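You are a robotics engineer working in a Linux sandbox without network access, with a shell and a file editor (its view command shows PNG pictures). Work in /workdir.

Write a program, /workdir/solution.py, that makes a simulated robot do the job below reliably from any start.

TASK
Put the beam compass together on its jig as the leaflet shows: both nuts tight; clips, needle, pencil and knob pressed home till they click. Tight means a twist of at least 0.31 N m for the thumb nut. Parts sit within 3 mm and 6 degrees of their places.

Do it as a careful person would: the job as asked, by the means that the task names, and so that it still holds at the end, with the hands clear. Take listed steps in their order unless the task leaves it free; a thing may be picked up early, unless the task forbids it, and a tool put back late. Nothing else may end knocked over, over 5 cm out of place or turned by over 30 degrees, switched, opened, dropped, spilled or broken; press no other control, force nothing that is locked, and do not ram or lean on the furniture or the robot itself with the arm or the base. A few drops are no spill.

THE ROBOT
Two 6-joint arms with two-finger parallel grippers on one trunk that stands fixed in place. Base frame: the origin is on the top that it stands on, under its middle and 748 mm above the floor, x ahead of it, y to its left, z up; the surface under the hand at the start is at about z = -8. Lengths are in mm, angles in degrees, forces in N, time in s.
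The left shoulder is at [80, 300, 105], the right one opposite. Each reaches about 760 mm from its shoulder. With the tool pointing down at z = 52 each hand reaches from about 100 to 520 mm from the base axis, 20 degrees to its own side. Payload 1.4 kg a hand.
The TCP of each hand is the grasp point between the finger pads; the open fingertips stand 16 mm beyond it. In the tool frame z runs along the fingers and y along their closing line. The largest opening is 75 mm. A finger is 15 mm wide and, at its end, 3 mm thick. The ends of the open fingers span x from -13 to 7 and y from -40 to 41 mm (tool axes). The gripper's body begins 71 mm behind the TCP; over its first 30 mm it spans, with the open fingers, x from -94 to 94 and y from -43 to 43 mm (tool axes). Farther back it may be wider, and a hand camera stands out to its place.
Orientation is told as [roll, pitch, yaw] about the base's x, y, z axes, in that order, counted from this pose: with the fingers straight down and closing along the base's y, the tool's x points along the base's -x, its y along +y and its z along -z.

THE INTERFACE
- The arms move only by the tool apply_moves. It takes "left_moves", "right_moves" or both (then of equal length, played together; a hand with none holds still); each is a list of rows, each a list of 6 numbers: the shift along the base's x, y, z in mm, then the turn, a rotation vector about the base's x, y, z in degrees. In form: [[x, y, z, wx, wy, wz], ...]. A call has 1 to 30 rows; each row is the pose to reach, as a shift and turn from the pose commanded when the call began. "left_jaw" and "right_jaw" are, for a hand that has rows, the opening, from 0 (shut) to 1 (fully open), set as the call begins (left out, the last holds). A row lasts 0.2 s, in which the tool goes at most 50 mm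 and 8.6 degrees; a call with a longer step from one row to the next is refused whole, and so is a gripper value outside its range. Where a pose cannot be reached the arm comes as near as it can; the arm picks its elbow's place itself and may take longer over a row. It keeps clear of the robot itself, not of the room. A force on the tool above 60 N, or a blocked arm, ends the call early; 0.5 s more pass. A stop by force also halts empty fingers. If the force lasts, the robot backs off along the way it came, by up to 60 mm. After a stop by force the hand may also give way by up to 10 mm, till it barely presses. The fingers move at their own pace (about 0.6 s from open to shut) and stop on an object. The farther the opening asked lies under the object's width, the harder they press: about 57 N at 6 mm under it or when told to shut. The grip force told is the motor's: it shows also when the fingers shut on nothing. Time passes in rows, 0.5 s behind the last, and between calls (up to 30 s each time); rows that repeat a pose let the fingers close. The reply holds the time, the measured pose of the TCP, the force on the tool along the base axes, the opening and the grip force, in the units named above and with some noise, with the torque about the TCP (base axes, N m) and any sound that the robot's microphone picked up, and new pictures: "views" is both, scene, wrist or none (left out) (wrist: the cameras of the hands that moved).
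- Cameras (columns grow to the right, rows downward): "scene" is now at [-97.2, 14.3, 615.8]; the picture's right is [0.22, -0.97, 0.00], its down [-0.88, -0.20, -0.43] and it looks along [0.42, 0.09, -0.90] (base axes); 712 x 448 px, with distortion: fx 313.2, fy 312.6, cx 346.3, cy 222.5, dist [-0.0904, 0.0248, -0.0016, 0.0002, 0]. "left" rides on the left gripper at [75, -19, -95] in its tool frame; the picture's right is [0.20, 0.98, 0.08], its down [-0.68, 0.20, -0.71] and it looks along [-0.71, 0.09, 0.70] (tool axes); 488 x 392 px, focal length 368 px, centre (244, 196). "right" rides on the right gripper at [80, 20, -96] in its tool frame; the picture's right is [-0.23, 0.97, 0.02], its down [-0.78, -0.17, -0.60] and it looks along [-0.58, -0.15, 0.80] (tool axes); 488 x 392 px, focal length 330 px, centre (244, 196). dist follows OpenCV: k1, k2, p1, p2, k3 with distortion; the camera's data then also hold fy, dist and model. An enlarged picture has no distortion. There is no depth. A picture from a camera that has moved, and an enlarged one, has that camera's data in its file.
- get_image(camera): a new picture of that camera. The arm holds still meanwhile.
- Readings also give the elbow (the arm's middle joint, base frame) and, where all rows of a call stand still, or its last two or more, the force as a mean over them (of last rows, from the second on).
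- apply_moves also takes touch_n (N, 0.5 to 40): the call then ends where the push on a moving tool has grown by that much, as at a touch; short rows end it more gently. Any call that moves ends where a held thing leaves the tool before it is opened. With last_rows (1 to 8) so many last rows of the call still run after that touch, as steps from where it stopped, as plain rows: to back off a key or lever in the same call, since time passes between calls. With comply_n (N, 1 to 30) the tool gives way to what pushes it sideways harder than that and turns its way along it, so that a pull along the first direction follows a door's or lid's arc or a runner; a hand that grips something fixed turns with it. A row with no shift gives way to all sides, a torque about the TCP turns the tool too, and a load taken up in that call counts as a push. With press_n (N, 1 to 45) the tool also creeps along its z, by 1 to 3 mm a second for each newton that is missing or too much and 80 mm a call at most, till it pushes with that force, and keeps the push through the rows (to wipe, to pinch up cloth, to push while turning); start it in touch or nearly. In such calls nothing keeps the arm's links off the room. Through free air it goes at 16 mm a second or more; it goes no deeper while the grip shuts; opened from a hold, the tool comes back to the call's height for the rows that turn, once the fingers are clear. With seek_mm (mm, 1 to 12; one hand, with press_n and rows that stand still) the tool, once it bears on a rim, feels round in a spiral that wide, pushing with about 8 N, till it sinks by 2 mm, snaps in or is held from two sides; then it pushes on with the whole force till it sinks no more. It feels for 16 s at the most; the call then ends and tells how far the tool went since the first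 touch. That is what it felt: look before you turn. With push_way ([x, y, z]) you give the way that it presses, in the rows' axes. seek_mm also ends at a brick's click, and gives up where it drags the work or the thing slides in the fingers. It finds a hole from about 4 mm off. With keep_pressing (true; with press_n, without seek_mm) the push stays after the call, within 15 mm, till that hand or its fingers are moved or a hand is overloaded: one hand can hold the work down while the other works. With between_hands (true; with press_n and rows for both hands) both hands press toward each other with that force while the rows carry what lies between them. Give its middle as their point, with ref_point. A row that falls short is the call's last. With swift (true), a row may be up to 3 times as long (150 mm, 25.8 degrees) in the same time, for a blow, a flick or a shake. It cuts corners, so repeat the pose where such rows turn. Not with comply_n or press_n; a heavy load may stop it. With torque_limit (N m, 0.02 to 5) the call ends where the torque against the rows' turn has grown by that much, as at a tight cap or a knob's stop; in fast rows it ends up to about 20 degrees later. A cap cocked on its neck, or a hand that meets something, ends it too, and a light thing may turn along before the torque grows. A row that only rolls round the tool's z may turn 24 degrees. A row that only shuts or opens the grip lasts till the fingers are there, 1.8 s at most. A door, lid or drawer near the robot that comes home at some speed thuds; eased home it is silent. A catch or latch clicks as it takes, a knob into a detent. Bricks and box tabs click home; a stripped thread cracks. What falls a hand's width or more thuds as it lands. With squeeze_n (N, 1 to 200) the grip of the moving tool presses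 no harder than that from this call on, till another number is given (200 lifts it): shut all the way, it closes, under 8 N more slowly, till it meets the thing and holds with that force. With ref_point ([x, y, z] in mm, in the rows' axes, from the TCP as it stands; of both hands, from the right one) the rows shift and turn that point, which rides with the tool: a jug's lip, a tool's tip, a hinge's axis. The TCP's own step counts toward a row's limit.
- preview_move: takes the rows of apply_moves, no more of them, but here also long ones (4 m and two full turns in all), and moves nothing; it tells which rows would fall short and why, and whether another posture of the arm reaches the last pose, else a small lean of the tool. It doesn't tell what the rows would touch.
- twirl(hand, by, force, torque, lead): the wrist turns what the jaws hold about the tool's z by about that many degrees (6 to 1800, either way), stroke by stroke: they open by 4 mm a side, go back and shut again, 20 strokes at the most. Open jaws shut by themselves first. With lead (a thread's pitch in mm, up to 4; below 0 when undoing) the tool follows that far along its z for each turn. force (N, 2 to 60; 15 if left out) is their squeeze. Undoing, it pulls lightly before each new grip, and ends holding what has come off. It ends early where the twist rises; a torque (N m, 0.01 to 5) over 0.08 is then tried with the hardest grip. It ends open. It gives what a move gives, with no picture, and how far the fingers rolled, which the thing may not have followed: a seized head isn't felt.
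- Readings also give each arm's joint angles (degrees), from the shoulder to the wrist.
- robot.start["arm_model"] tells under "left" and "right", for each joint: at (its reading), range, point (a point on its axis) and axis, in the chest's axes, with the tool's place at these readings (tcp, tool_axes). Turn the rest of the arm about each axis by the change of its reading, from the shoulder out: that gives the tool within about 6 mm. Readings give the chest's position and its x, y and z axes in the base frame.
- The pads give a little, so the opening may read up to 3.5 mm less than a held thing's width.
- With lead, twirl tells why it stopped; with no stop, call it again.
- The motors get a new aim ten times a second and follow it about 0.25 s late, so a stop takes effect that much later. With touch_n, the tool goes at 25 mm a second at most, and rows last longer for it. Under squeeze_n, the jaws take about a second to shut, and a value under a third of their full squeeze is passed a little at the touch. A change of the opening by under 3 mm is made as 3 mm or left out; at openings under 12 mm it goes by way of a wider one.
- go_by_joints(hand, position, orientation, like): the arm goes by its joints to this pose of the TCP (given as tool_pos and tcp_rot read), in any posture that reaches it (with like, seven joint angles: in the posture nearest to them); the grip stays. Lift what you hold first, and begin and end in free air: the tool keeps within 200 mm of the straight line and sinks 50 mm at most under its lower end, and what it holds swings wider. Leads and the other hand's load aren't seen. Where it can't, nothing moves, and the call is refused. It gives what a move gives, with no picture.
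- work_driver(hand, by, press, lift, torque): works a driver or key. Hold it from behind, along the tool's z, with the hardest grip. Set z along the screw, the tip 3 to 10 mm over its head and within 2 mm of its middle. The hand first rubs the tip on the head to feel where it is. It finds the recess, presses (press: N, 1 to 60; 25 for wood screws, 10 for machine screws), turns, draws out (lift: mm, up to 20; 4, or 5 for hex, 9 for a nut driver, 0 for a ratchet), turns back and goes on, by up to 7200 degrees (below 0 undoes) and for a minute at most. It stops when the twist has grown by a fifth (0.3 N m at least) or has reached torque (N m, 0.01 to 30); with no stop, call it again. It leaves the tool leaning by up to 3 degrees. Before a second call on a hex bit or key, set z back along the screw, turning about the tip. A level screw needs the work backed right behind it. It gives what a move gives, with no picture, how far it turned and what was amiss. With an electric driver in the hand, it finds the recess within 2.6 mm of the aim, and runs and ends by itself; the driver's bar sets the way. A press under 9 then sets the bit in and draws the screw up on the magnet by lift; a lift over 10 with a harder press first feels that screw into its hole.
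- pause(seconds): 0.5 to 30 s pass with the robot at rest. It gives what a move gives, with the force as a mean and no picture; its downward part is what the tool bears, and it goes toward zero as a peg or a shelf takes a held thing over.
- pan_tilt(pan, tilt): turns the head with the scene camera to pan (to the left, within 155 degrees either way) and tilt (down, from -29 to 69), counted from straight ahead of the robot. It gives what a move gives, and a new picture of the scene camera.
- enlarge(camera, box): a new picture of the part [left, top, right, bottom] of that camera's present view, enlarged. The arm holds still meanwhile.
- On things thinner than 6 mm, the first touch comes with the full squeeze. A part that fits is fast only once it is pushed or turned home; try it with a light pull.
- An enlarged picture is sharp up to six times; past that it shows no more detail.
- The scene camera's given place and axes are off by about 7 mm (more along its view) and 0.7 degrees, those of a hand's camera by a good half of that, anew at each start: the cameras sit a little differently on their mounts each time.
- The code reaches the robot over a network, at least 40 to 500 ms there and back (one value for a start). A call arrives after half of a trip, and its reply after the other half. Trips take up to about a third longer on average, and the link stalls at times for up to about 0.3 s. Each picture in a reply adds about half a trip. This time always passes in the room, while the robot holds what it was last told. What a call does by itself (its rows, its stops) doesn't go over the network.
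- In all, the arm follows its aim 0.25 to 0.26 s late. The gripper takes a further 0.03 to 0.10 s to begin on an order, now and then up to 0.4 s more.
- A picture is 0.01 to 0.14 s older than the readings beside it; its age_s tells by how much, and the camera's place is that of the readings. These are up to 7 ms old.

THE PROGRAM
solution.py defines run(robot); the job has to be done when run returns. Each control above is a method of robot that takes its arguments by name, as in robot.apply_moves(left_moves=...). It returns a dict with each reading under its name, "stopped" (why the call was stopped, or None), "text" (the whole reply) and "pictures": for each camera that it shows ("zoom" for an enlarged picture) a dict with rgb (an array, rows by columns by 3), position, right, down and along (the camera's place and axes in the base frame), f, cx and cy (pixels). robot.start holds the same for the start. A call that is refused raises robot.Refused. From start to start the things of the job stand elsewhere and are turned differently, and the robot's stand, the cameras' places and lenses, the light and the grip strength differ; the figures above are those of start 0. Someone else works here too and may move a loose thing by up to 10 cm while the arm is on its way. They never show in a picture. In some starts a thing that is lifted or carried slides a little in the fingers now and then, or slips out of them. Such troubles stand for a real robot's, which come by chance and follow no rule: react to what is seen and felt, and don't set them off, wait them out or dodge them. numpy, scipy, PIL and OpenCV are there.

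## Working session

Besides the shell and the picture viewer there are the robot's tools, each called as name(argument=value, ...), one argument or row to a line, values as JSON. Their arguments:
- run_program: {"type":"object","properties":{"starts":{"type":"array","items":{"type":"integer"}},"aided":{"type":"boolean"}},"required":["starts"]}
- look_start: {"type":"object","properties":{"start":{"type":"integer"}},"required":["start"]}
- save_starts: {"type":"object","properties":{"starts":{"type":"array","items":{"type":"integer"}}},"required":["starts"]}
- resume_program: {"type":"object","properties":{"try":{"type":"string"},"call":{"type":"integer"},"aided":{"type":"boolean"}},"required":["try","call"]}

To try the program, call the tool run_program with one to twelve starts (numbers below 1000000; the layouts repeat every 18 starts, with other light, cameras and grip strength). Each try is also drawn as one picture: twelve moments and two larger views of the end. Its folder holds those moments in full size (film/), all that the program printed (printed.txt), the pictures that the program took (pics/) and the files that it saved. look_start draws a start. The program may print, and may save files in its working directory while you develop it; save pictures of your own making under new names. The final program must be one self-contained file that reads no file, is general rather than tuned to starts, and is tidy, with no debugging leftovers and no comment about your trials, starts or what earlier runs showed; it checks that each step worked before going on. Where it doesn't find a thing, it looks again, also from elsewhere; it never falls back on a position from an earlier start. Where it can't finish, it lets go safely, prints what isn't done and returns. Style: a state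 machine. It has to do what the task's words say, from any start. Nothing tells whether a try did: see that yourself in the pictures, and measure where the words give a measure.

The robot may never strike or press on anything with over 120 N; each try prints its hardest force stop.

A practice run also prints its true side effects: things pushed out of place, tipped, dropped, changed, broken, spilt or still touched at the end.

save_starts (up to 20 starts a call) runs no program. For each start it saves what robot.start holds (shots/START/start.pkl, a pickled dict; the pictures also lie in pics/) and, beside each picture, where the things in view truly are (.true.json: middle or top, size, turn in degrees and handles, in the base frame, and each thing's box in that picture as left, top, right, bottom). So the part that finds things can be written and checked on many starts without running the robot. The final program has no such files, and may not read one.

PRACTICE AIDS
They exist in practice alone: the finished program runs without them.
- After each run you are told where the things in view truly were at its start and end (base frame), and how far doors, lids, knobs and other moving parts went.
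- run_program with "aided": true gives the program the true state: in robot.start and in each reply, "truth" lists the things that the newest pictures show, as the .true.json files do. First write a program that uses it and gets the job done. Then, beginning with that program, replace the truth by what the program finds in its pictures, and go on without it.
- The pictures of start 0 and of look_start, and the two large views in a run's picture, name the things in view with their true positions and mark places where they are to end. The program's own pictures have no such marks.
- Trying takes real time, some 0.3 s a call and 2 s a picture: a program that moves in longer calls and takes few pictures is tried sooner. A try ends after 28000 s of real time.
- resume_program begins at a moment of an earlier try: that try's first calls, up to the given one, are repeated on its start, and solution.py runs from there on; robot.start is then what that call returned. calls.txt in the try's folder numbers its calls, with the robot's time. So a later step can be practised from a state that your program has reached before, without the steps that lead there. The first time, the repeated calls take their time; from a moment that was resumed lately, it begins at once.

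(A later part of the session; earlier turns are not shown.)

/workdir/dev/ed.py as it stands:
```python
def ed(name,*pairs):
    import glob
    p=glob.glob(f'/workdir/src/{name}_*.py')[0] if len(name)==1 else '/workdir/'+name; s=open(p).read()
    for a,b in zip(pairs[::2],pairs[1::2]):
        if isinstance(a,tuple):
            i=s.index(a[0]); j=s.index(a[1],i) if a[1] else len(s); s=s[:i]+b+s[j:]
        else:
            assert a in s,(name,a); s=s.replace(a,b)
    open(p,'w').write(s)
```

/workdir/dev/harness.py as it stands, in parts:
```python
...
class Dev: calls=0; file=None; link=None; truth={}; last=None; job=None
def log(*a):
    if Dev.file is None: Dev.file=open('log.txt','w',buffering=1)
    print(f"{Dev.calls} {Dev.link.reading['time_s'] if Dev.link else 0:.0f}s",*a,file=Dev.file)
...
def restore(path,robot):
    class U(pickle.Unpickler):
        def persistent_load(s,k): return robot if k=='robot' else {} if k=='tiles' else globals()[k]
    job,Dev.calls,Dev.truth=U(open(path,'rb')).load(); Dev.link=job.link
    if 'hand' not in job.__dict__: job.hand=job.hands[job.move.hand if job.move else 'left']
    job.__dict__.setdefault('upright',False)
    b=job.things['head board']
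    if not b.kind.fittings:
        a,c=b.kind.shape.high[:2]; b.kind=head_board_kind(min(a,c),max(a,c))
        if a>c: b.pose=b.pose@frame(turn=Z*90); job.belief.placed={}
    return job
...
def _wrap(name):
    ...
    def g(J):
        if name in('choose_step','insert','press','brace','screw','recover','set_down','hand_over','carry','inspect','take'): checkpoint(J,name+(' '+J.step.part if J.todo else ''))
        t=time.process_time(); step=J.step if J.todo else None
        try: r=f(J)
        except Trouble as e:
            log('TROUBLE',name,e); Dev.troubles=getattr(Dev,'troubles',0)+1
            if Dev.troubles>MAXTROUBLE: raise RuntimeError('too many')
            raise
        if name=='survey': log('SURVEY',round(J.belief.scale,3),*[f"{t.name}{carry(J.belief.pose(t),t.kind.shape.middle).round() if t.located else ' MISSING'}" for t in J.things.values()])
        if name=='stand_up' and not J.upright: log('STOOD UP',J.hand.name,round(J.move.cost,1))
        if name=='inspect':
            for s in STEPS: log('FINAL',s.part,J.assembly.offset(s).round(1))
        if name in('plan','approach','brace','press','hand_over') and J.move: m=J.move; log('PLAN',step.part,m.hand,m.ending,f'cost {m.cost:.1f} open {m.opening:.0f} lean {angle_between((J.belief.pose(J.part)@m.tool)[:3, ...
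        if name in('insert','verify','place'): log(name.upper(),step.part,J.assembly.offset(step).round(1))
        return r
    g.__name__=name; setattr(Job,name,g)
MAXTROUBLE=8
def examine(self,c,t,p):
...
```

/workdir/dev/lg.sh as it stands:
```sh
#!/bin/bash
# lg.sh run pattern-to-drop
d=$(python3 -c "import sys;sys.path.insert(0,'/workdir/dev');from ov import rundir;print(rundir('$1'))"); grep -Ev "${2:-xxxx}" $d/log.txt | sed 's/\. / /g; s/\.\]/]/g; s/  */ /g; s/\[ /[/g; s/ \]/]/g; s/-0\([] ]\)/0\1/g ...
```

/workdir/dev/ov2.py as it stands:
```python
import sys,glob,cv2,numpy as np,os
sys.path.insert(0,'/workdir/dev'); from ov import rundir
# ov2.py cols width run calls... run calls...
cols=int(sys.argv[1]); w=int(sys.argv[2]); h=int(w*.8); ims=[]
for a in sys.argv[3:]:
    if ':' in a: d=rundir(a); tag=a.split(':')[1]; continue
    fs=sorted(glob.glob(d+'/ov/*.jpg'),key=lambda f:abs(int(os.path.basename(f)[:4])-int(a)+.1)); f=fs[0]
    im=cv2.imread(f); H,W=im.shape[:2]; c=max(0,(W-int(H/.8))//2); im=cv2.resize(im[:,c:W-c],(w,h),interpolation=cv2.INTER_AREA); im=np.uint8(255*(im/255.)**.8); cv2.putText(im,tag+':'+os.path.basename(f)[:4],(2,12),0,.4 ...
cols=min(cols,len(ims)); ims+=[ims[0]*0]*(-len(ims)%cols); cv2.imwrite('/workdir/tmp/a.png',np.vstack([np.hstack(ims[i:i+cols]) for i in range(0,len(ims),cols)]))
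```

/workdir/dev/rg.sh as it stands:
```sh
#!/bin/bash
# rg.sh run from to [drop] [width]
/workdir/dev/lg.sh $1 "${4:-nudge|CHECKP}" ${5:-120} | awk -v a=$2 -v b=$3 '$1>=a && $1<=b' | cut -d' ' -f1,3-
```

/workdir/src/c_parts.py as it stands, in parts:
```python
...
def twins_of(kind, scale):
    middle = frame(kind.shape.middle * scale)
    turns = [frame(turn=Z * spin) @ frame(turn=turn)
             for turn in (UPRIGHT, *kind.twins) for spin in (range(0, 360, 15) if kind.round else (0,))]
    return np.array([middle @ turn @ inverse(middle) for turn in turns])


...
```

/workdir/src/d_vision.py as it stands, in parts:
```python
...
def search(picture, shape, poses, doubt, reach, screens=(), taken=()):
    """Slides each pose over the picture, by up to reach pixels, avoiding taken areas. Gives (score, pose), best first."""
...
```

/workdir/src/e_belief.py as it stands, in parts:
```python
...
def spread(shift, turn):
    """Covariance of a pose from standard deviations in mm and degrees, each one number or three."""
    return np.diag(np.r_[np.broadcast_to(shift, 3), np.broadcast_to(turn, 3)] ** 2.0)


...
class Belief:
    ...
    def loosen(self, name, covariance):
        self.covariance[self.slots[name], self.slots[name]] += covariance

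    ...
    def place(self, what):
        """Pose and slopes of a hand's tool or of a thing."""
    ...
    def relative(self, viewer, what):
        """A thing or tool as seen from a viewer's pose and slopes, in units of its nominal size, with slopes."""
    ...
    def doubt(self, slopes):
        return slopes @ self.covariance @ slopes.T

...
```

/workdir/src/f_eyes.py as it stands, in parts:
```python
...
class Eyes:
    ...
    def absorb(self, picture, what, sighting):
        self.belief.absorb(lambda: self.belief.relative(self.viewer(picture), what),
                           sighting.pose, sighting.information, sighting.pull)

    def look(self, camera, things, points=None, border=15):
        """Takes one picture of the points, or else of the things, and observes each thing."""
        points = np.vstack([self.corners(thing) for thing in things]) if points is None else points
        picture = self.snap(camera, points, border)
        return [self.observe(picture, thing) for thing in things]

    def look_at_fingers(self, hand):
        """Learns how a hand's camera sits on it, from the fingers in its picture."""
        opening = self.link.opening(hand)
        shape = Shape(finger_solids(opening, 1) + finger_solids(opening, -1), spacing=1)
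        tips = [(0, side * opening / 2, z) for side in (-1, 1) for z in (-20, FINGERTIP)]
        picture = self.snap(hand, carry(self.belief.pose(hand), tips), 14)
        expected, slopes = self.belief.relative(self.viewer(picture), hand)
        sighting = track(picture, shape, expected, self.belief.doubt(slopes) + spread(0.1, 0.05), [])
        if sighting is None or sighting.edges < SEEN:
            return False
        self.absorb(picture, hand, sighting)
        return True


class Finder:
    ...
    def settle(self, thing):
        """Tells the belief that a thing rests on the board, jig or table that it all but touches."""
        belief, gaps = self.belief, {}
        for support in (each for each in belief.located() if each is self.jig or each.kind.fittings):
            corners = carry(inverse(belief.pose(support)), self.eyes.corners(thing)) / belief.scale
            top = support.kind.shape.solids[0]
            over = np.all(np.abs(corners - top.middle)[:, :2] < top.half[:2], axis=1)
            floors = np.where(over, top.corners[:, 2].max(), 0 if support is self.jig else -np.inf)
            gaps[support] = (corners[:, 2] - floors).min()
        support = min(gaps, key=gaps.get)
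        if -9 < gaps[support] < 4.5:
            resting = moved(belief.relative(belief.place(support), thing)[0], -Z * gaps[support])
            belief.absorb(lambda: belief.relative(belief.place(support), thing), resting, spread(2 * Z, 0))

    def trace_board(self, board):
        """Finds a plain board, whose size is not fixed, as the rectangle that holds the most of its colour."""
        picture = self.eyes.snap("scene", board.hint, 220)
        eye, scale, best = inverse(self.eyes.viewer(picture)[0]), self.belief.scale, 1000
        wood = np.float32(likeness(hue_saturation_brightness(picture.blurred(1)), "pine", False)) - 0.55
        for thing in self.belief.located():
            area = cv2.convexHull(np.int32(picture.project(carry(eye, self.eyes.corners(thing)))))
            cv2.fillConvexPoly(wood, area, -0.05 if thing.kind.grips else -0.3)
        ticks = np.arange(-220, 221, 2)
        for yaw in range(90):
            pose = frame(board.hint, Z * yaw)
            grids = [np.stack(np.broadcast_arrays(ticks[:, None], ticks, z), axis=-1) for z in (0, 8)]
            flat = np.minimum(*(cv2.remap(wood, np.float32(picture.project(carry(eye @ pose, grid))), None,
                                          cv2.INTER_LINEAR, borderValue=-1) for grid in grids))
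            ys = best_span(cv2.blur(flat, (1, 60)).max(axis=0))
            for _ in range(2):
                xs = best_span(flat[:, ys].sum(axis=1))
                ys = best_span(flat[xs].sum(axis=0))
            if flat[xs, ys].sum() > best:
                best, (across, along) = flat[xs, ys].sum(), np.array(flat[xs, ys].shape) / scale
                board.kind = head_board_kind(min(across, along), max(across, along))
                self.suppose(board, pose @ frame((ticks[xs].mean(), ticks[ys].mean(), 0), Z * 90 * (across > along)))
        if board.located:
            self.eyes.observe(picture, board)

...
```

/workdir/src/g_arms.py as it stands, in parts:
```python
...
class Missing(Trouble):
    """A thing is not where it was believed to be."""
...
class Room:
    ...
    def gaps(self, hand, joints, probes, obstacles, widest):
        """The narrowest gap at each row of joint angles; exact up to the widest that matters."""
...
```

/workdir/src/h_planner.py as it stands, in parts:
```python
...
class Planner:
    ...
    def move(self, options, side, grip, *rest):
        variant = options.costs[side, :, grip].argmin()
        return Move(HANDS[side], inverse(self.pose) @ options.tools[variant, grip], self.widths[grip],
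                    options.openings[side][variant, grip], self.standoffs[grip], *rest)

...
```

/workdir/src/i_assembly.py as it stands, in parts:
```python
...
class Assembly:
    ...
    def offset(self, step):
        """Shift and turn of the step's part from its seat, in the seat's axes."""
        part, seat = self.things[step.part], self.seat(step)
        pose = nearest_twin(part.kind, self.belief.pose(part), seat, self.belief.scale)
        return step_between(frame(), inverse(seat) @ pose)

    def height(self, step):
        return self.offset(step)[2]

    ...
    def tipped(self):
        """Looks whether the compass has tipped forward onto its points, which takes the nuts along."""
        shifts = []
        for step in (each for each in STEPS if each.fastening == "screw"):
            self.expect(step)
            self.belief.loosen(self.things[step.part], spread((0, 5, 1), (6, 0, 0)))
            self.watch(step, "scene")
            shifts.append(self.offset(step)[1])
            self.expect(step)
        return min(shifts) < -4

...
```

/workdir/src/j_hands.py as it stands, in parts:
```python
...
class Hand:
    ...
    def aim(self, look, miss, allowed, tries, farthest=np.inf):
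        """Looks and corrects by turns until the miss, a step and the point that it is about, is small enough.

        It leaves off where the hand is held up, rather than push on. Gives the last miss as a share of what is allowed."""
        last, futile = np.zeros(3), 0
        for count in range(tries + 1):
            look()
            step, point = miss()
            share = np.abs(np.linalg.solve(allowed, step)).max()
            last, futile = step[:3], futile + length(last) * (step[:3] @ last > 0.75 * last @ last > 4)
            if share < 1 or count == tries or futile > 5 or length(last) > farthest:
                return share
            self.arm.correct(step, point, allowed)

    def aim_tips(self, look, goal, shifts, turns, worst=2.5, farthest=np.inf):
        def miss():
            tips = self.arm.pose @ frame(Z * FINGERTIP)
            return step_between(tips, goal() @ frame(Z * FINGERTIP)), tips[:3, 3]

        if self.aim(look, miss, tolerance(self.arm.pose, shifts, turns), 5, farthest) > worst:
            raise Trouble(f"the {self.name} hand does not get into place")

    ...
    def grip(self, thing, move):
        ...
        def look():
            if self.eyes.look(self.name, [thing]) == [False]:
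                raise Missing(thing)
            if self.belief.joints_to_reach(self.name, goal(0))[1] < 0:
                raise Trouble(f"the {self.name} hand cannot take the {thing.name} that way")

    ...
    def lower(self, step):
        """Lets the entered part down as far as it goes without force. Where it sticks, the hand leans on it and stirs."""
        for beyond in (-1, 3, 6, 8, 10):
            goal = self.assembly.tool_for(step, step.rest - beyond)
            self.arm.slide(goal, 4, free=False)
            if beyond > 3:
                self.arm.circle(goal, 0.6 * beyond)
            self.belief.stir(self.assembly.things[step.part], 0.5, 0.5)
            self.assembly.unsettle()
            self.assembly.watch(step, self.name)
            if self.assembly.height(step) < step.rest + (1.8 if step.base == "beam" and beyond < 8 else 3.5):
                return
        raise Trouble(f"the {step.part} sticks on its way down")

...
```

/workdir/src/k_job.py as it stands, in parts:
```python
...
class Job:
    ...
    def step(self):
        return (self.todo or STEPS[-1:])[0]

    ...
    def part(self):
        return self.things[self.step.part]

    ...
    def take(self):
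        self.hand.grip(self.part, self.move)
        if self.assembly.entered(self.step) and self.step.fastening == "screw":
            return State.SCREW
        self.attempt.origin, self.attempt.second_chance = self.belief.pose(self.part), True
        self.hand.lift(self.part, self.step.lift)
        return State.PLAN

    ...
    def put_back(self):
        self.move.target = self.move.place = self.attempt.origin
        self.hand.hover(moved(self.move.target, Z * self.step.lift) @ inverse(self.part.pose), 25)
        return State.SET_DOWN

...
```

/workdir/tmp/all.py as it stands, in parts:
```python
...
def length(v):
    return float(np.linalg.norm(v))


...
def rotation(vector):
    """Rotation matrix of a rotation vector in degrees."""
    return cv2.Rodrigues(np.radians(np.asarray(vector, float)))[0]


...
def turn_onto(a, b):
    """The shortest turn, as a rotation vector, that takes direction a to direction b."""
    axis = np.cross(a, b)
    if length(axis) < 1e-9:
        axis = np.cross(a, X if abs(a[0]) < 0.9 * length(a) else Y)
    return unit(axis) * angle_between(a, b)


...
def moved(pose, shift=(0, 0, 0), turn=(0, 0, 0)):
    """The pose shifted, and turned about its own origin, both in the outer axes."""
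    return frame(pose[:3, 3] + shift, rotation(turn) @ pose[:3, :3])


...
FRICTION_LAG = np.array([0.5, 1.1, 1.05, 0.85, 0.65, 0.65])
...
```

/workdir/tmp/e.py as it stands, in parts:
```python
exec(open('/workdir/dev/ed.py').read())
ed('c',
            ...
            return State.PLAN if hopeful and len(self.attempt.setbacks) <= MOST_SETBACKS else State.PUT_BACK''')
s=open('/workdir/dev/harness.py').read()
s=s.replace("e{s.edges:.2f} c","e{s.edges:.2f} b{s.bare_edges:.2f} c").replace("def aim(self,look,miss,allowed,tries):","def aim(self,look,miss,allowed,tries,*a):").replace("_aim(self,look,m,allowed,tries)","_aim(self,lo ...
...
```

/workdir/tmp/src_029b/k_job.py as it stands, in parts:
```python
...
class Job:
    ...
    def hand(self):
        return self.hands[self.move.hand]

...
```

```bash
cd /workdir && dev/rg.sh 038:127 923 934 'nudge|photo|CHECKP|preview' 170; dev/rg.sh 038:127 962 971 'nudge|photo|CHECKP|preview' 170;  python3 dev/ov2.py 4 380 038:127 923 931 933 970
```

```text
923 exam right clip 2 0.85 [248 -6 9] up [-1 -0.1 -0.1]
923 see right clip 2 True [0.86 e0.86 b0.86 c0.99 sh1.00 su0] d 0.1mm 0.0deg
923 exam settle clip 2 [0 0 0.2]
923 PLAN clip 2 right insert cost 16.2 open 36 lean 43/52 cpu 4.8
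927 PLAN clip 2 right insert cost 15.3 open 36 lean 43/52 cpu 1.9
930 see right beam board True [0.84 e0.84 b0.84 c1.00 sh0.57 su1] d 0.7mm 0.1deg
930 see right pencil True [0.98 e0.98 b0.98 c1.00 sh0.22 su0] d 0.7mm 0.1deg
930 see right needle True [0.90 e0.91 b0.91 c0.98 sh0.30 su0] d 0.7mm 0.2deg
930 see right knob True [0.86 e0.86 b0.86 c1.00 sh1.00 su1] d 0.7mm 1.4deg
931 see right clip 2 True [0.55 e0.61 b0.62 c0.92 sh1.00 su14] [0.70 e0.74 b0.75 c0.93 sh1.00 su8] d 3.2mm 3.3deg
933 see right clip 2 False [0.40 e0.46 b0.47 c0.72 sh1.00 su1] [0.56 e0.64 b0.64 c0.92 sh1.00 su19] d 0.0mm 0.0deg
933 TROUBLE take the clip 2 is not where it should be
962 PLAN clip 2 right insert cost 17.1 open 36 lean 42/52 cpu 2.7
965 see right beam board True [0.88 e0.89 b0.89 c1.00 sh0.55 su2] d 1.6mm 0.2deg
965 see right pencil True [0.96 e0.96 b0.96 c1.00 sh0.29 su2] d 3.6mm 0.2deg
965 see right needle True [0.93 e0.94 b0.94 c1.00 sh0.30 su1] d 1.0mm 0.3deg
965 see right knob True [0.81 e0.82 b0.82 c0.99 sh1.00 su1] d 1.3mm 0.2deg
966 see right clip 2 True [0.37 e0.47 b0.47 c0.68 sh1.00 su11] [0.70 e0.77 b0.77 c0.92 sh1.00 su17] d 1.8mm 5.0deg
968 see right clip 2 True [0.51 e0.59 b0.62 c0.79 sh1.00 su10] [0.61 e0.68 b0.70 c0.90 sh1.00 su13] d 2.1mm 4.6deg
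968 miss [-3.8 -1.4 4.97 -0.58 4.44 -0.82] F [1.3 -0.8 3.7]
970 see right clip 2 False [0.43 e0.50 b0.54 c0.79 sh1.00 su7] [0.58 e0.66 b0.67 c0.93 sh1.00 su21] d 0.0mm 0.0deg
970 TROUBLE take the clip 2 is not where it should be
```

View /workdir/tmp/a.png

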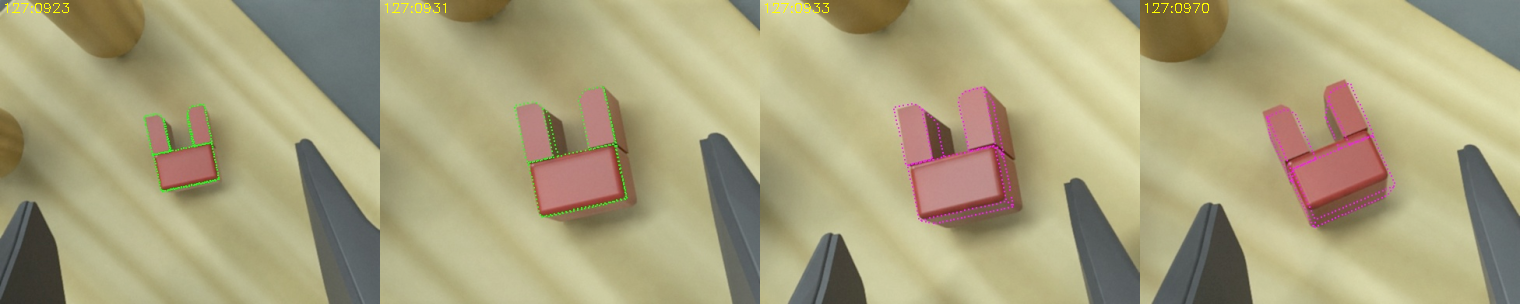

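```bash
cd /workdir && sed -n 1,150p src/c_parts.py
```

```text
# --------------------------------------------------------------------------- the kit, in mm at its nominal size

UPRIGHT = (0, 0, 0)


def with_mirror(axis, *solids):
    return [*solids, *(solid.mirrored(axis) for solid in solids)]


def slab(xs, ys, zs, paint):
    """A board with eased upper edges."""
    return Solid([rectangle(xs, ys, zs[0]), rectangle(xs, ys, zs[1] - 0.85),
                  rectangle(xs - 0.85, (ys[0] + 0.85, ys[1] - 0.85), zs[1])], paint, rounded=True)


def jig_shape():
    solids = [slab(149.8, (-69.7, 39.5), (6.2, 21.8), "walnut")]
    solids += with_mirror(X, Solid([rectangle((130.7, 143.1), 9.9, 21.8), rectangle((130.7, 143.1), 9.9, 84),
                                    rectangle((135, 143.1), 9.9, 88)], "pine"))
    for x, paint in ((-75, "blue"), (75, "orange")):
        rim = (56.2, 63.2)
        solids += [box((x - 17.9, x + 17.9), 17.9, (21.8, 56.2), "pine"),
                   box((x - 17.9, x - 12.42), 12.42, rim, paint), box((x + 12.42, x + 17.9), 12.42, rim, paint),
                   *with_mirror(Y, box((x - 17.9, x + 17.9), (12.42, 17.9), rim, paint))]
    return Shape(solids, spacing=1.2)


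def head_shape(paint):
    def prong_ring(radius, z):
        angles = np.linspace(math.asin(3.28 / radius), math.pi - math.asin(3.28 / radius), 9)
        return np.c_[radius * np.cos(angles), radius * np.sin(angles), np.full(9, z)]

    prong = Solid([prong_ring(8.9, 21.5), prong_ring(8.9, 52.8), prong_ring(7.85, 55)], paint)
    return Shape([box(12, 12, (0, 21.5), paint), *with_mirror(Y, prong), box(5.9, (-25, -12), (9.4, 21.5), paint),
                  turned([(8.92, 3.2), (8.92, 21.5)], paint, (0, -30.1))],
                 [(circle(4.7, 21.5, (0, -30.1)), Z)], spacing=1)


def beam_shape():
    return Shape([box(130, 3, (0, 11.75), "steel"), box(104.5, 3, (11.75, 16), "steel"),
                  *with_mirror(X, box((119.45, 130), 3, (11.75, 16), "steel"))], spacing=0.8, most_per_edge=160)


def pad_shape():
    return Shape([box(9.16, 2.95, (0, 8), "brass"), *with_mirror(X, box((9.16, 16), 7.05, (0, 8), "brass"))],
                 spacing=0.7)


def nut_shape():
    return Shape([turned([(16, 0), (16, 14)], "black", sides=32)],
                 [(circle(9.33, 14, sides=32), Z), (circle(9.33, 0, sides=32), -Z)], spacing=0.8)


def clip_shape():
    leg = Solid([rectangle(7, (4.46, 8), 0), rectangle(7, (3.26, 8), 1.2), rectangle(7, (3.26, 8), 10.2)], "red")
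    return Shape([box(6.8, 7.8, (10.2, 20), "red"), *with_mirror(Y, leg)], spacing=0.7)


def needle_shape():
    return Shape([turned([(0.2, 0), (3.4, 16), (3.4, 52.8)], "mirror"), turned([(6, 52.8), (6, 96.7)], "steel"),
                  turned([(3.35, 96.7), (3.35, 108.6)], "steel")], spacing=1)


def pencil_shape():
    return Shape([turned([(0.2, 0), (3.34, 18.8), (3.34, 52.8)], "purple"), turned([(6, 52.8), (6, 95.7)], "brass"),
                  turned([(3.35, 95.7), (3.35, 119)], "purple")], spacing=1)


def knob_shape():
    return Shape([turned([(9, 0), (9, 12.9)], "brown"),
                  turned([(8.8, 12.9), (12, 16.1), (12, 24.2), (10, 27.8), (0.5, 29.5)], "brown", rounded=True)],
                 [(circle(4.7, 0), -Z)], spacing=0.8)


@dataclass(eq=False)
class Kind:
    """What is known of a sort of thing.

    rests: (turn, span) for each way in which it can lie, the span being the yaw after which it looks the same.
    grips: (point, closing axis, width, reach): the fingertips end so far beyond the point that they pinch.
        Those that close along z hold least well.
    twins: turns about its middle that leave it looking the same; a round thing also may spin about its z.
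    stands: the turns in which it may be set down.
    crown: the piece that still shows when it stands in a holder.
    fittings: what stands on a board, drawn generously where its place varies.
    flat: its grips are on flat faces. stubby: it is about as long as wide, so that the jaws may close on it askew.
    """
    shape: Shape
    rests: list
    grips: list = field(default_factory=list)
    twins: list = field(default_factory=list)
    stands: tuple = (UPRIGHT,)
    crown: Shape = None
    fittings: Shape = None
    round: bool = False
    flat: bool = False
    stubby: bool = False
    scaled: bool = True

    def leanings(self):
        """The rests, and each of them propped up on one side."""
        tilt, rests = min(18, 450 / self.shape.radius), list(self.rests)
        for turn, span in self.rests:
            axes = {1: [X], 180: [X, Y], 360: [X, Y, -X, -Y]}[span] if self.grips else []
            rests += [(rotation_vector(rotation(axis * tilt) @ rotation(turn)), 360) for axis in axes]
        return rests

    def resting(self, turn, yaw, spot, size):
        """The pose in which the thing, so turned, has its middle over the spot and its lowest point at that height."""
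        axes = rotation(Z * yaw) @ rotation(turn)
        offset = axes @ self.shape.middle * (1, 1, 0) + Z * (self.shape.corners @ axes[2]).min()
        return frame(np.asarray(spot) - offset * size, axes)


def twins_of(kind, scale):
    middle = frame(kind.shape.middle * scale)
    turns = [frame(turn=Z * spin) @ frame(turn=turn)
             for turn in (UPRIGHT, *kind.twins) for spin in (range(0, 360, 15) if kind.round else (0,))]
    return np.array([middle @ turn @ inverse(middle) for turn in turns])


def nearest_twin(kind, pose, reference, scale):
    """Of the poses that look the same as this one, the one that is turned most like the reference."""
    middle, twins = frame(kind.shape.middle * scale), []
    for turn in (UPRIGHT, *kind.twins):
        twin = pose @ middle @ frame(turn=turn) @ inverse(middle)
        seen = twin[:3, :3].T @ reference[:3, :3]
        spin = math.degrees(math.atan2(seen[1, 0] - seen[0, 1], seen[0, 0] + seen[1, 1]))
        twins.append(twin @ frame(turn=Z * spin * kind.round))
    return max(twins, key=lambda twin: np.sum(twin[:3, :3] * reference[:3, :3]))


def head_kind(paint):
    grips = [((0, 0, 42), rotation(Z * yaw) @ Y, 17.8, 12) for yaw in range(-60, 61, 15)]
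    grips += [((0, 0, 42), X, 16.6, 12), ((0, 0, 15), X, 24, 6)]
    rests = [(UPRIGHT, 360), ((0, 90, 0), 360), ((0, -90, 0), 360), ((-92, 0, 0), 360), ((140, 0, 0), 360)]
    return Kind(head_shape(paint), rests, grips)


def pin_kind(shape):
    return Kind(shape, [(UPRIGHT, 1), ((90, 0, 0), 360)], [((0, 0, 80), Y, 12, 10)], stands=((90, 0, 0),),
                crown=Shape(shape.solids[1:], spacing=1), round=True)


def beam_board_kind():
    holders = [turned([(10.8, 8), (10.8, 64)], "pine", (x, -117.1)) for x in (-47.3, 3.2)]
    cradles = with_mirror(Y, box((36, 62), (75, 102), (8, 17), "pine"), box((36, 45), (75, 102), (17, 26), "pine"),
                          box((53, 62), (75, 102), (17, 26), "pine"))
```

```bash
cd /workdir && grep -n "^def \|^class " src/a_geometry.py; grep -n -A12 "^def nearest_twin\|^def turn_onto\|^def moved" src/a_geometry.py src/c_parts.py | cut -d- -f3- | head -50; grep -h "exam \(left\|right\) \(clip\|knob\|pad\|nut\)" runs/03[058]*/log.txt | awk '{s=$0; sub(/.*up/,"",s); print $5, s}' | tr -s ' ' | sed 's/-0\. /0. /g; s/\[ /[/; s/ \]/]/' | sort | uniq -c | sort -k2,2 -k1,1nr | awk '{printf "%s; ", $0}' | tr -s ' '
```

```text
20:def unit(v):
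25:def length(v):
29:def angle_between(a, b):
33:def rotation(vector):
38:def rotation_vector(matrix):
46:def turn_onto(a, b):
54:def frame(position=(0, 0, 0), turn=(0, 0, 0)):
62:def inverse(pose):
66:def carry(pose, points):
70:def moved(pose, shift=(0, 0, 0), turn=(0, 0, 0)):
75:def step_between(start, goal):
80:def blend(start, goal, share):
96:def link_frames(hand, joints):
113:def tool_pose(hand, joints):
117:def joint_axes(frames):
121:def joint_slopes(frames, point):
127:def joints_for(hand, poses):
src/a_geometry.py:46:def turn_onto(a, b):
    """The shortest turn, as a rotation vector, that takes direction a to direction b."""
    axis = np.cross(a, b)
    if length(axis) < 1e-9:
        axis = np.cross(a, X if abs(a[0]) < 0.9 * length(a) else Y)
    return unit(axis) * angle_between(a, b)


def frame(position=(0, 0, 0), turn=(0, 0, 0)):
    """A pose from a position and either a rotation vector or a rotation matrix."""
    pose = np.eye(4)
    pose[:3, :3] = turn if np.ndim(turn) == 2 else rotation(turn)
    pose[:3, 3] = position

src/a_geometry.py:70:def moved(pose, shift=(0, 0, 0), turn=(0, 0, 0)):
    """The pose shifted, and turned about its own origin, both in the outer axes."""
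    return frame(pose[:3, 3] + shift, rotation(turn) @ pose[:3, :3])


def step_between(start, goal):
    """Shift and turn (six numbers) that take one pose to another."""
    return np.r_[goal[:3, 3] - start[:3, 3], rotation_vector(goal[:3, :3] @ start[:3, :3].T)]


def blend(start, goal, share):
    step = step_between(start, goal) * share
    return moved(start, step[:3], step[3:])

src/c_parts.py:124:def nearest_twin(kind, pose, reference, scale):
    """Of the poses that look the same as this one, the one that is turned most like the reference."""
    middle, twins = frame(kind.shape.middle * scale), []
    for turn in (UPRIGHT, *kind.twins):
        twin = pose @ middle @ frame(turn=turn) @ inverse(middle)
        seen = twin[:3, :3].T @ reference[:3, :3]
        spin = math.degrees(math.atan2(seen[1, 0] - seen[0, 1], seen[0, 0] + seen[1, 1]))
        twins.append(twin @ frame(turn=Z * spin * kind.round))
    return max(twins, key=lambda twin: np.sum(twin[:3, :3] * reference[:3, :3]))


def head_kind(paint):
    grips = [((0, 0, 42), rotation(Z * yaw) @ Y, 17.8, 12) for yaw in range(-60, 61, 15)]
 96 clip [0. 0. 1.]; 60 clip [-1. 0. 0.]; 58 clip [-1. 0. -0.]; 39 clip [0. 1. 0.]; 26 clip [0. 0. -1.]; 17 clip [0. 1. -0.]; 13 clip [0. 0.3 1.]; 11 clip [-0.3 1. 0.]; 10 clip [0.2 1. 0.]; 9 clip [-0.3 0. 1.]; 9 clip [-1. -0.3 0.]; 8 clip [-0.1 0. 1.]; 8 clip [0. 0.4 0.9]; 8 clip [0. 0.9 0.4]; 8 clip [0.4 0.9 0.]; 7 clip [-0.3 0.1 0.9]; 7 clip [-1. -0.1 -0.1]; 7 clip [0. 0.8 0.6]; 6 clip [-0.2 0. 1.]; 6 clip [-0.2 0.3 0.9]; 6 clip [0. 1. -0.3]; 5 clip [0. 1. -0.2]; 5 clip [0. 1. 0.1]; 5 clip [0. 1. 0.3]; 5 clip [0.1 0. 1.]; 5 clip [0.1 1. 0.]; 4 clip [-0.2 1. 0.]; 4 clip [-1. -0.1 0.]; 4 clip [-1. 0. -0.1]; 4 clip [-1. 0. 0.3]; 4 clip [-1. 0.1 0.]; 4 clip [0. -0.4 -0.9];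 4 clip [0. 0.8 0.5]; 4 clip [0. 1. 0.2]; 4 clip [0.4 0.9 -0.1]; 3 clip [-0.1 -0.1 1.]; 3 clip [-0.1 0.8 0.5]; 3 clip [-0.1 1. 0.]; 3 clip [-0.4 0. 0.9]; 3 clip [-0.6 0.8 0.]; 3 clip [-0.9 -0.3 0.2]; 3 clip [-1. -0.1 0.1]; 3 clip [0. 0.2 1.]; 3 clip [0. 0.3 0.9]; 3 clip [0.1 -0.5 -0.9]; 3 clip [0.1 1. 0.1]; 3 clip [0.2 0.2 1.]; 3 clip [0.4 0.9 0.1]; 2 clip [-0.1 0.4 0.9]; 2 clip [-0.1 0.9 -0.3]; 2 clip [-0.2 -0.2 1.]; 2 clip [-0.2 -0.5 -0.8]; 2 clip [-0.2 0. -1.]; 2 clip [-0.2 0.7 0.7]; 2 clip [-0.2 1. 0.1]; 2 clip [-0.3 0.2 0.9]; 2 clip [-0.3 0.3 0.9]; 2 clip [-0.3 0.9 0.]; 2 clip [-0.4 -0.1 0.9]; 2 clip [-0.4 0.1 0.9]; 2 clip [-0.4 0.9 0.1]; 2 clip [-0.5 0. 0.9]; 2 clip [-0.5 0.9 0.]; 2 clip [-0.7 0.2 0.7]; 2 clip [-0.8 0.6 0.1]; 2 clip [-0.8 0.6 0.]; 2 clip [-0.9 -0.3 -0.1]; 2 clip [-0.9 -0.3 0.1]; 2 clip [-0.9 -0.5 0.]; 2 clip [-0.9 0. 0.4]; 2 clip [-0.9 0. 0.5]; 2 clip [-1. 0. -0.2]; 2 clip [-1. 0.3 0.]; 2 clip [0. -0.1 1.]; 2 clip [0. -0.6 -0.8]; 2 clip [0. 0.1 -1.]; 2 clip [0. 0.5 0.9]; 2 clip [0. 0.6 0.8]; 2 clip [0.2 0.3 0.9]; 2 clip [0.2 0.8 0.5]; 2 clip [0.2 0.9 0.3]; 2 clip [0.2 1. -0.1]; 2 clip [0.3 0.8 0.5]; 2 clip [0.5 0.8 0.]; 1 clip [-0.1 -0.1 -1.]; 1 clip [-0.1 -0.3 -1.]; 1 clip [-0.1 -0.3 0.9]; 1 clip [-0.1 -0.3 1.]; 1 clip [-0.1 0.1 1.]; 1 clip [-0.1 0.3 0.9]; 1 clip [-0.1 0.3 1.]; 1 clip [-0.1 0.5 0.9]; 1 clip [-0.1 0.6 0.8]; 1 clip [-0.1 0.8 -0.6]; 1 clip [-0.1 0.9 0.4]; 1 clip [-0.1 1. -0.1]; 1 clip [-0.1 1. 0.1]; 1 clip [-0.1 1. 0.2]; 1 clip [-0.1 1. 0.3]; 1 clip [-0.2 0.2 1.]; 1 clip [-0.2 0.4 0.9]; 1 clip [-0.2 0.6 0.8]; 1 clip [-0.2 0.7 0.6]; 1 clip [-0.2 0.8 0.6]; 1 clip [-0.2 0.9 0.2]; 1 clip [-0.2 1. -0.2]; 1 clip [-0.3 -0.2 0.9]; 1 clip [-0.3 -0.4 -0.9]; 1 clip [-0.3 0. 0.9]; 1 clip [-0.3 0.4 0.9]; 1 clip [-0.3 0.9 -0.1]; 1 clip [-0.3 0.9 -0.2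]; 1 clip [-0.3 0.9 0.1]; 1 clip [-0.4 0.2 -0.9]; 1 clip [-0.4 0.2 0.9]; 1 clip [-0.4 0.4 0.9]; 1 clip [-0.4 0.9 -0.1]; 1 clip [-0.4 0.9 0.]; 1 clip [-0.5 -0.1 0.9]; 1 clip [-0.5 -0.4 -0.8]; 1 clip [-0.5 0.1 0.9]; 1 clip [-0.5 0.2 0.9]; 1 clip [-0.5 0.9 0.2]; 1 clip [-0.7 -0.1 0.7]; 1 clip [-0.7 0.1 0.7]; 1 clip [-0.7 0.7 -0.1]; 1 clip [-0.8 -0.1 0.5]; 1 clip [-0.8 -0.6 0.]; 1 clip [-0.8 0.2 0.6]; 1 clip [-0.8 0.4 0.4]; 1 clip [-0.8 0.5 0.1]; 1 clip [-0.8 0.5 0.2]; 1 clip [-0.8 0.6 0.2]; 1 clip [-0.9 -0.1 0.5]; 1 clip [-0.9 -0.2 0.4]; 1 clip [-0.9 -0.2 0.5]; 1 clip [-0.9 -0.5 -0.1]; 1 clip [-0.9 -0.5 -0.2]; 1 clip [-0.9 0. 0.3]; 1 clip [-0.9 0.1 0.5]; 1 clip [-0.9 0.3 -0.1]; 1 clip [-0.9 0.3 -0.4]; 1 clip [-0.9 0.3 0.]; 1 clip [-0.9 0.4 -0.2]; 1 clip [-0.9 0.4 0.1]; 1 clip [-0.9 0.5 0.]; 1 clip [-1. -0.1 -0.2]; 1 clip [-1. -0.2 0.]; 1 clip [-1. 0. 0.1]; 1 clip [-1. 0. 0.2]; 1 clip [-1. 0.1 0.2]; 1 clip [-1. 0.1 0.3]; 1 clip [0. -0.1 -1.]; 1 clip [0. -0.2 1.]; 1 clip [0. -0.3 -1.]; 1 clip [0. -0.7 -0.8]; 1 clip [0. 0.1 1.]; 1 clip [0. 0.9 0.3]; 1 clip [0. 0.9 0.5]; 1 clip [0. 1. -0.1]; 1 clip [0.1 -0.1 -1.]; 1 clip [0.1 -0.1 1.]; 1 clip [0.1 0.1 1.]; 1 clip [0.1 0.4 0.9]; 1 clip [0.1 0.5 0.9]; 1 clip [0.1 0.6 0.8]; 1 clip [0.1 0.8 -0.6]; 1 clip [0.1 0.8 0.6]; 1 clip [0.1 0.9 -0.4]; 1 clip [0.1 1. -0.1]; 1 clip [0.1 1. -0.2]; 1 clip [0.1 1. 0.2]; 1 clip [0.1 1. 0.3]; 1 clip [0.2 -0.5 -0.8]; 1 clip [0.2 0.1 1.]; 1 clip [0.2 0.4 0.9]; 1 clip [0.2 0.8 0.6]; 1 clip [0.2 1. 0.1]; 1 clip [0.2 1. 0.2]; 1 clip [0.3 0. 0.9]; 1 clip [0.3 0.8 -0.5]; 1 clip [0.3 0.9 0.1]; 1 clip [0.3 1. 0.1]; 1 clip [0.3 1. 0.]; 1 clip [0.4 0.3 0.9]; 1 clip [0.5 0.1 0.9]; 3 knob [0. 0.9 0.4]; 3 knob [0. 1. 0.2]; 3 knob [0.1 1. 0.2]; 2 knob [-0.1 1. 0.2]; 2 knob [-0.3 1. 0.]; 2 knob [0. 1. -0.]; 2 knob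 [0. 1. 0.1]; 2 knob [0.1 0.9 0.5]; 2 knob [0.3 0.9 0.3]; 1 knob [-0.1 -0.6 -0.8]; 1 knob [-0.1 0.9 0.4]; 1 knob [-0.1 1. 0.]; 1 knob [-0.2 0.9 0.5]; 1 knob [-0.2 1. 0.2]; 1 knob [-0.3 0.9 0.3]; 1 knob [-0.3 0.9 0.]; 1 knob [0. 0.6 0.8]; 1 knob [0. 1. 0.3]; 1 knob [0. 1. 0.]; 1 knob [0.1 0.1 1.]; 1 knob [0.1 0.8 0.5]; 1 knob [0.2 1. -0.1]; 1 knob [0.2 1. -0.2]; 1 knob [0.2 1. 0.2]; 1 knob [0.3 0.9 -0.4]; 1 knob [0.3 0.9 0.]; 59 nut [0. 0. 1.]; 1 nut [-0.1 0. 1.]; 1 nut [-0.4 0.9 -0.4]; 1 nut [0. -0.3 0.9]; 1 nut [0. 0.9 -0.3]; 1 nut [0. 1. -0.]; 1 nut [0.1 0.5 0.9]; 1 nut [0.1 0.6 0.8]; 57 pad [0. 0. 1.]; 
```

```bash
cd /workdir && dev/lg.sh 038:133 'see|nudge|photo|miss|CHECKP|exam|dip| wind|torque grew' 230 | awk '$1>1150' | grep -v 'push l' | head -70
```

```text
1163 1603s PLAN pencil right insert cost 3.9 open 31 lean 30/30 cpu 0.6
1165 1603s PLAN pencil right insert cost 4.0 open 31 lean 30/30 cpu 0.4
1177 1619s PLAN pencil right insert cost 2.6 open 0 lean 29/31 cpu 0.2
1188 1632s aim 3 0.7
1190 1634s INSERT pencil [0.7 -1.7 41 -3.1 -0.2 0]
1194 1644s PLACE pencil [0.2 -0.2 3.9 0.2 -0.3 0]
1196 1644s VERIFY pencil [-0.1 -0.3 1.2 -0.1 0.2 0]
1216 1670s PLAN pencil left insert cost 17.2 open 26 lean 30/0 cpu 0.7
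1229 1688s push r [0 0 -6] F [0 0 2] [0.1 -0.2 0] d [-1.4 -0.6 -1.8 -0.2 0.4 -0.1] False
1231 1691s push r [0 0 -9] F [2 2 9] [0.1 0 0] d [-0.8 -0.5 -1 -0.1 0.3 -0.1] False
1233 1694s push r [0 0 -12] F [2 0 12] [0.1 -0.1 0] d [-1.5 -0.6 -2.7 -0.2 0.7 -0.1] False
1235 1695s CALL apply_moves {'swift': False} right hand out of reach, approached as far as the arm can: row 1 (row 1: the arm would meet the robot's body; short by 7.0 mm and 1.0 degrees)
1236 1696s TROUBLE press the right arm did not get there: out of reach
1279 1734s PLAN pencil right insert cost 4.9 open 31 lean 31/30 cpu 0.8
1281 1734s VERIFY pencil [-0.1 0.2 1.6 0.4 0 0]
1299 1758s PLAN pencil left insert cost 16.8 open 26 lean 30/0 cpu 0.6
1300 1759s TROUBLE press the right arm has no free way
1358 1794s PLAN pencil right insert cost 6.1 open 31 lean 30/30 cpu 0.9
1361 1796s VERIFY pencil [0 0 1.7 0.4 0 0]
1371 1814s PLAN pencil left insert cost 17.0 open 26 lean 30/0 cpu 0.6
1372 1815s TROUBLE press the right arm has no free way
1440 1867s PLAN pencil right insert cost 5.5 open 31 lean 31/30 cpu 0.8
1442 1867s VERIFY pencil [-0.1 0.1 1.6 0.4 0 0]
1458 1890s PLAN pencil left insert cost 17.4 open 26 lean 30/0 cpu 0.6
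1459 1891s TROUBLE press the right arm has no free way
1478 1911s PLAN pencil right insert cost 4.4 open 31 lean 30/30 cpu 0.8
1480 1911s VERIFY pencil [-0.2 0.1 1 -0.1 0.1 0]
1496 1934s PLAN pencil left insert cost 17.4 open 26 lean 30/0 cpu 0.6
1497 1935s TROUBLE press the right arm has no free way
1515 1953s PLAN pencil right insert cost 4.3 open 31 lean 30/30 cpu 0.8
1517 1953s VERIFY pencil [-0.2 -0.1 1.7 0.2 0 0]
1533 1976s PLAN pencil left insert cost 17.5 open 26 lean 30/0 cpu 0.5
1534 1976s TROUBLE press the right arm has no free way
1534 1976s Traceback (most recent call last):
 File "solution.py", line 2780, in g
 File "solution.py", line 2621, in press
 File "solution.py", line 2185, in grip
 File "solution.py", line 2171, in approach
 File "solution.py", line 2070, in hover
 File "solution.py", line 1587, in travel
<run_path>.Trouble: the right arm has no free way
During handling of the above exception, another exception occurred:
Traceback (most recent call last):
 File "solution.py", line 2763, in run
 File "solution.py", line 2822, in main
 File "solution.py", line 2422, in run
 File "solution.py", line 2783, in g
RuntimeError: too many
1534 1976s END cpu 199
```

```bash
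cd /workdir && python3 - <<'E'
exec(open('/workdir/dev/ed.py').read())
ed('j',
'''            last, futile = step[:3], futile + length(last) * (step[:3] @ last > 0.75 * last @ last > 4)
            if share < 1 or count == tries or futile > 5 or length(last) > farthest:''',
'''            last, futile = step[:3], (futile + 1) * (step[:3] @ last > 0.75 * last @ last > 4)
            if share < 1 or count == tries or futile > 2 or length(last) > farthest:''',
'''            if self.eyes.look(self.name, [thing]) == [False]:
                raise Missing(thing)
            if self.belief.joints''',
'''            if self.eyes.misses(self.name, thing):
                raise Missing(thing)
            if self.belief.joints''',
'''            if self.assembly.height(step) < step.rest + (1.8 if step.base == "beam" and beyond < 8 else 3.5):
''',
'''            slack = max(3.5, beyond * step.entry / 20 * (step.fastening == "press"))
            if self.assembly.height(step) < step.rest + (1.8 if step.base == "beam" and beyond < 8 else slack):
''',
'shifts, turns), 5, farthest)','shifts, turns), 7, farthest)')
ed('f',
'''    def look_at_fingers(''',
'''    def misses(self, camera, thing):
        """Whether a thing is missing even at a second look that allows for more doubt."""
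        if self.look(camera, [thing]) != [False]:
            return False
        self.belief.loosen(thing, spread(3, min(8, 280 / thing.kind.shape.radius)))
        return self.look(camera, [thing]) == [False]

    def look_at_fingers(''',
('''        support = min(gaps, key=gaps.get)''','''    def trace_board'''),
'''        support, kind = min(gaps, key=gaps.get), thing.kind
        if -9 < gaps[support] < 4.5:
            pose = belief.relative(belief.place(support), thing)[0]
            ups = [(pose @ twin)[:3, :3] @ rotation(turn)[2] for twin in twins_of(kind, 1) for turn, _ in kind.rests]
            tilt = turn_onto(max(ups, key=lambda up: up[2]), Z)
            level = kind.flat and kind.stubby and length(tilt) < 11
            belief.absorb(lambda: belief.relative(belief.place(support), thing),
                          moved(pose, -Z * gaps[support], tilt * level), spread(2 * Z, 3 * level * (X + Y)))

''')
ed('k',
'''        self.attempt.origin, self.attempt.second_chance = self.belief.pose(self.part), True
''',
'''        tool = self.hand.arm.pose
        self.attempt.origin = moved(tool, (self.belief.pose(self.part) - tool)[:3, 3] * (1, 1, 0))
        self.attempt.second_chance = True
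''',
'''        self.move.target = self.move.place = self.attempt.origin
''',
'''        """Brings the part back to its spot, with the tool as high and as turned as when it took it."""
        pose = self.attempt.origin @ self.part.pose
        self.move.target = self.move.place = moved(pose, (self.attempt.origin - pose)[:3, 3] * (1, 1, 0))
''')
ed('i','''            shifts.append(self.offset(step)[1])
''','''            shifts.append(self.offset(step) @ (0, -1, 0, 1, 0, 0))
''','return min(shifts) < -4','return np.mean(shifts) > 4.5')
ed('dev/harness.py','''log('TROUBLE',name,e); Dev.troubles=getattr(Dev,'troubles',0)+1
            if Dev.troubles>MAXTROUBLE''','''log('TROUBLE',name,e)
            if len(J.attempt.setbacks)>=MAXTROUBLE''','MAXTROUBLE=8','MAXTROUBLE=7',
'''    job.__dict__.setdefault('upright',False)
''','''    job.__dict__.setdefault('upright',False)
    if int(re.search(r'runs/(\\d+)',path)[1])<39:
        for h in job.hands.values(): h.arm.lags={w:FRICTION_LAG.copy() for w in(-1,1)}
''')
E
sed -n 150,205p src/c_parts.py; grep -n -B2 -A6 "def body" src/f_eyes.py; grep -h "VERIFY\|FINAL nut" runs/038*/log.txt | grep FINAL
```

```text
                          box((53, 62), (75, 102), (17, 26), "pine"))
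    return Kind(Shape([slab(75, (-142.5, 142.5), (1, 8), "pine"), *holders], spacing=1.5), [(UPRIGHT, 360)],
                fittings=Shape(holders + cradles, spacing=20))


def head_board_kind(across, along):
    pad_rests = with_mirror(X, box((across / 2 - 11, across / 2 + 12), 11, (8, 16), "pine"))
    return Kind(Shape([slab(across, (-along, along), (1, 8), "pine")]), [(UPRIGHT, 180)],
                fittings=Shape(pad_rests, spacing=20))


JIG = Kind(jig_shape(), [(UPRIGHT, 360)])
BEAM_BOARD, HEAD_BOARD = beam_board_kind(), head_board_kind(75, 107)
LEAFLET = Kind(Shape([box(210, 148.5, (-3, 0), "paper")], spacing=5), [((60, 0, 0), 360)], scaled=False)
NEEDLE_HEAD, PENCIL_HEAD = head_kind("blue"), head_kind("orange")
BEAM = Kind(beam_shape(), [(UPRIGHT, 180), ((90, 0, 0), 360)],
            [((x, 0, 9), Y, 6, 6.5) for x in range(-54, 55, 18)]
            + [((x, 0, 8), Z, 16, 2) for x in (-80, -65, -35, 35, 65, 80)], [(0, 0, 180)], flat=True)
PAD = Kind(pad_shape(), [(UPRIGHT, 180), ((90, 0, 0), 180)], [((0, 0, 4.5), X, 32, 3.5)],
           [(0, 0, 180), (0, 180, 0), (180, 0, 0)], flat=True)
NUT = Kind(nut_shape(), [(UPRIGHT, 1), ((30, 0, 0), 360), ((90, 0, 0), 180)], [((0, 0, 8), Y, 32, 5.5)],
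           [(180, 0, 0)], round=True)
CLIP = Kind(clip_shape(), [((0, 90, 0), 360), ((90, 0, 0), 360), (UPRIGHT, 180), ((180, 0, 0), 180)],
            [((0, 0, 13), Y, 16, 4), ((0, 0, 14), X, 14, 3), ((0, 0, 10), Z, 20, 5)], [(0, 0, 180)],
            (UPRIGHT, (0, 90, 0)), flat=True, stubby=True)
NEEDLE, PENCIL = pin_kind(needle_shape()), pin_kind(pencil_shape())
KNOB = Kind(knob_shape(), [((84, 0, 0), 360), (UPRIGHT, 1), ((180, 0, 0), 1)], [((0, 0, 20), Y, 24, 7)],
            stands=(UPRIGHT, (84, 0, 0)), round=True, stubby=True)


# --------------------------------------------------------------------------- the robot's own body

FINGER_SECTIONS = (((-84, 6.3), (4.6, 28.6), -71), ((-54.75, 6.2), (2.57, 18.9), -39.5),
                   ((-29.5, 5.9), (0.61, 7.53), -11.55), ((-6.15, 5.84), (-0.2, 2.98), 14.5),
                   ((-4.6, 5), (0.5, 2.2), 15.8))
FINGERTIP, WIDEST_OPENING = 16.0, 75.0


def finger_solids(opening, side):
    rings = [(np.array(rectangle(*section)) + Y * opening / 2) * (1, side, 1) for section in FINGER_SECTIONS]
    return [Solid(pair, "black", rounded=True) for pair in zip(rings, rings[1:])]


FINGERS = {side: Shape(finger_solids(0, side), spacing=20) for side in (-1, 1)}
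CAMERA_BODY = Shape([box(17, 17, (-30, -1), "black")], spacing=20)
ARM_BODY = {
    1: Shape([box(40, 40, (-30, 300), "paper")], spacing=50),
    2: Shape([box((-30, 275), 38, (15, 95), "paper")], spacing=50),
    3: Shape([box((-35, 70), 35, (-105, 30), "black")], spacing=50),
    6: Shape([box((-94, 14), 43, (-101, -71), "black"), turned([(33, -185), (33, -101)], "black", (-44, 0))],
             spacing=50),
}
ARM_PROBES = {2: np.array([(x, 0, 60, 48) for x in (60, 120, 180, 245)]), 3: np.array([(20, 0, -65, 58)])}
MAST = Shape([turned([(55, -20), (55, 20)], "black", (20, 0)), box((-60, 48), 28, (0, 130), "black"),
              box((-220, 5), 28, (130, 700), "black")], spacing=100)
PEDESTAL = Shape([turned([(48, -125), (48, 43)], "black"), box(38, 102, (-125, -93), "black")], spacing=100)
91-        return self.belief.camera(picture.camera, picture.mount)
92-
93:    def body(self, hand):
94-        """(shape, pose) of the pieces of an arm, the fingers first."""
95-        tool, frames = self.belief.pose(hand), self.belief.frames(hand, self.belief.links[hand])
96-        pieces = [(shape, tool @ frame(Y * side * self.link.opening(hand) / 2)) for side, shape in FINGERS.items()]
97-        pieces += [(shape, tool if link == 6 else frames[link]) for link, shape in ARM_BODY.items()]
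98-        return pieces + [(CAMERA_BODY, tool @ self.mount[hand])]
99-
1278 1960s FINAL nut 1 [-0.1  0.7 -0.6 -0.2 -0.8  0. ]
1278 1960s FINAL nut 2 [-0.2 -0.3 -0.   1.   0.3  0. ]
1383 2066s FINAL nut 1 [ 0.5  0.1 -0.  -0.6 -0.2  0. ]
1383 2066s FINAL nut 2 [ 0.4  0.4 -0.1  0.8 -0.3 -0. ]
1576 2398s FINAL nut 1 [-1.3  1.4 -1.   6.5  0.   0. ]
1576 2398s FINAL nut 2 [-0.   1.7  0.1  8.  -0.2 -0. ]
```

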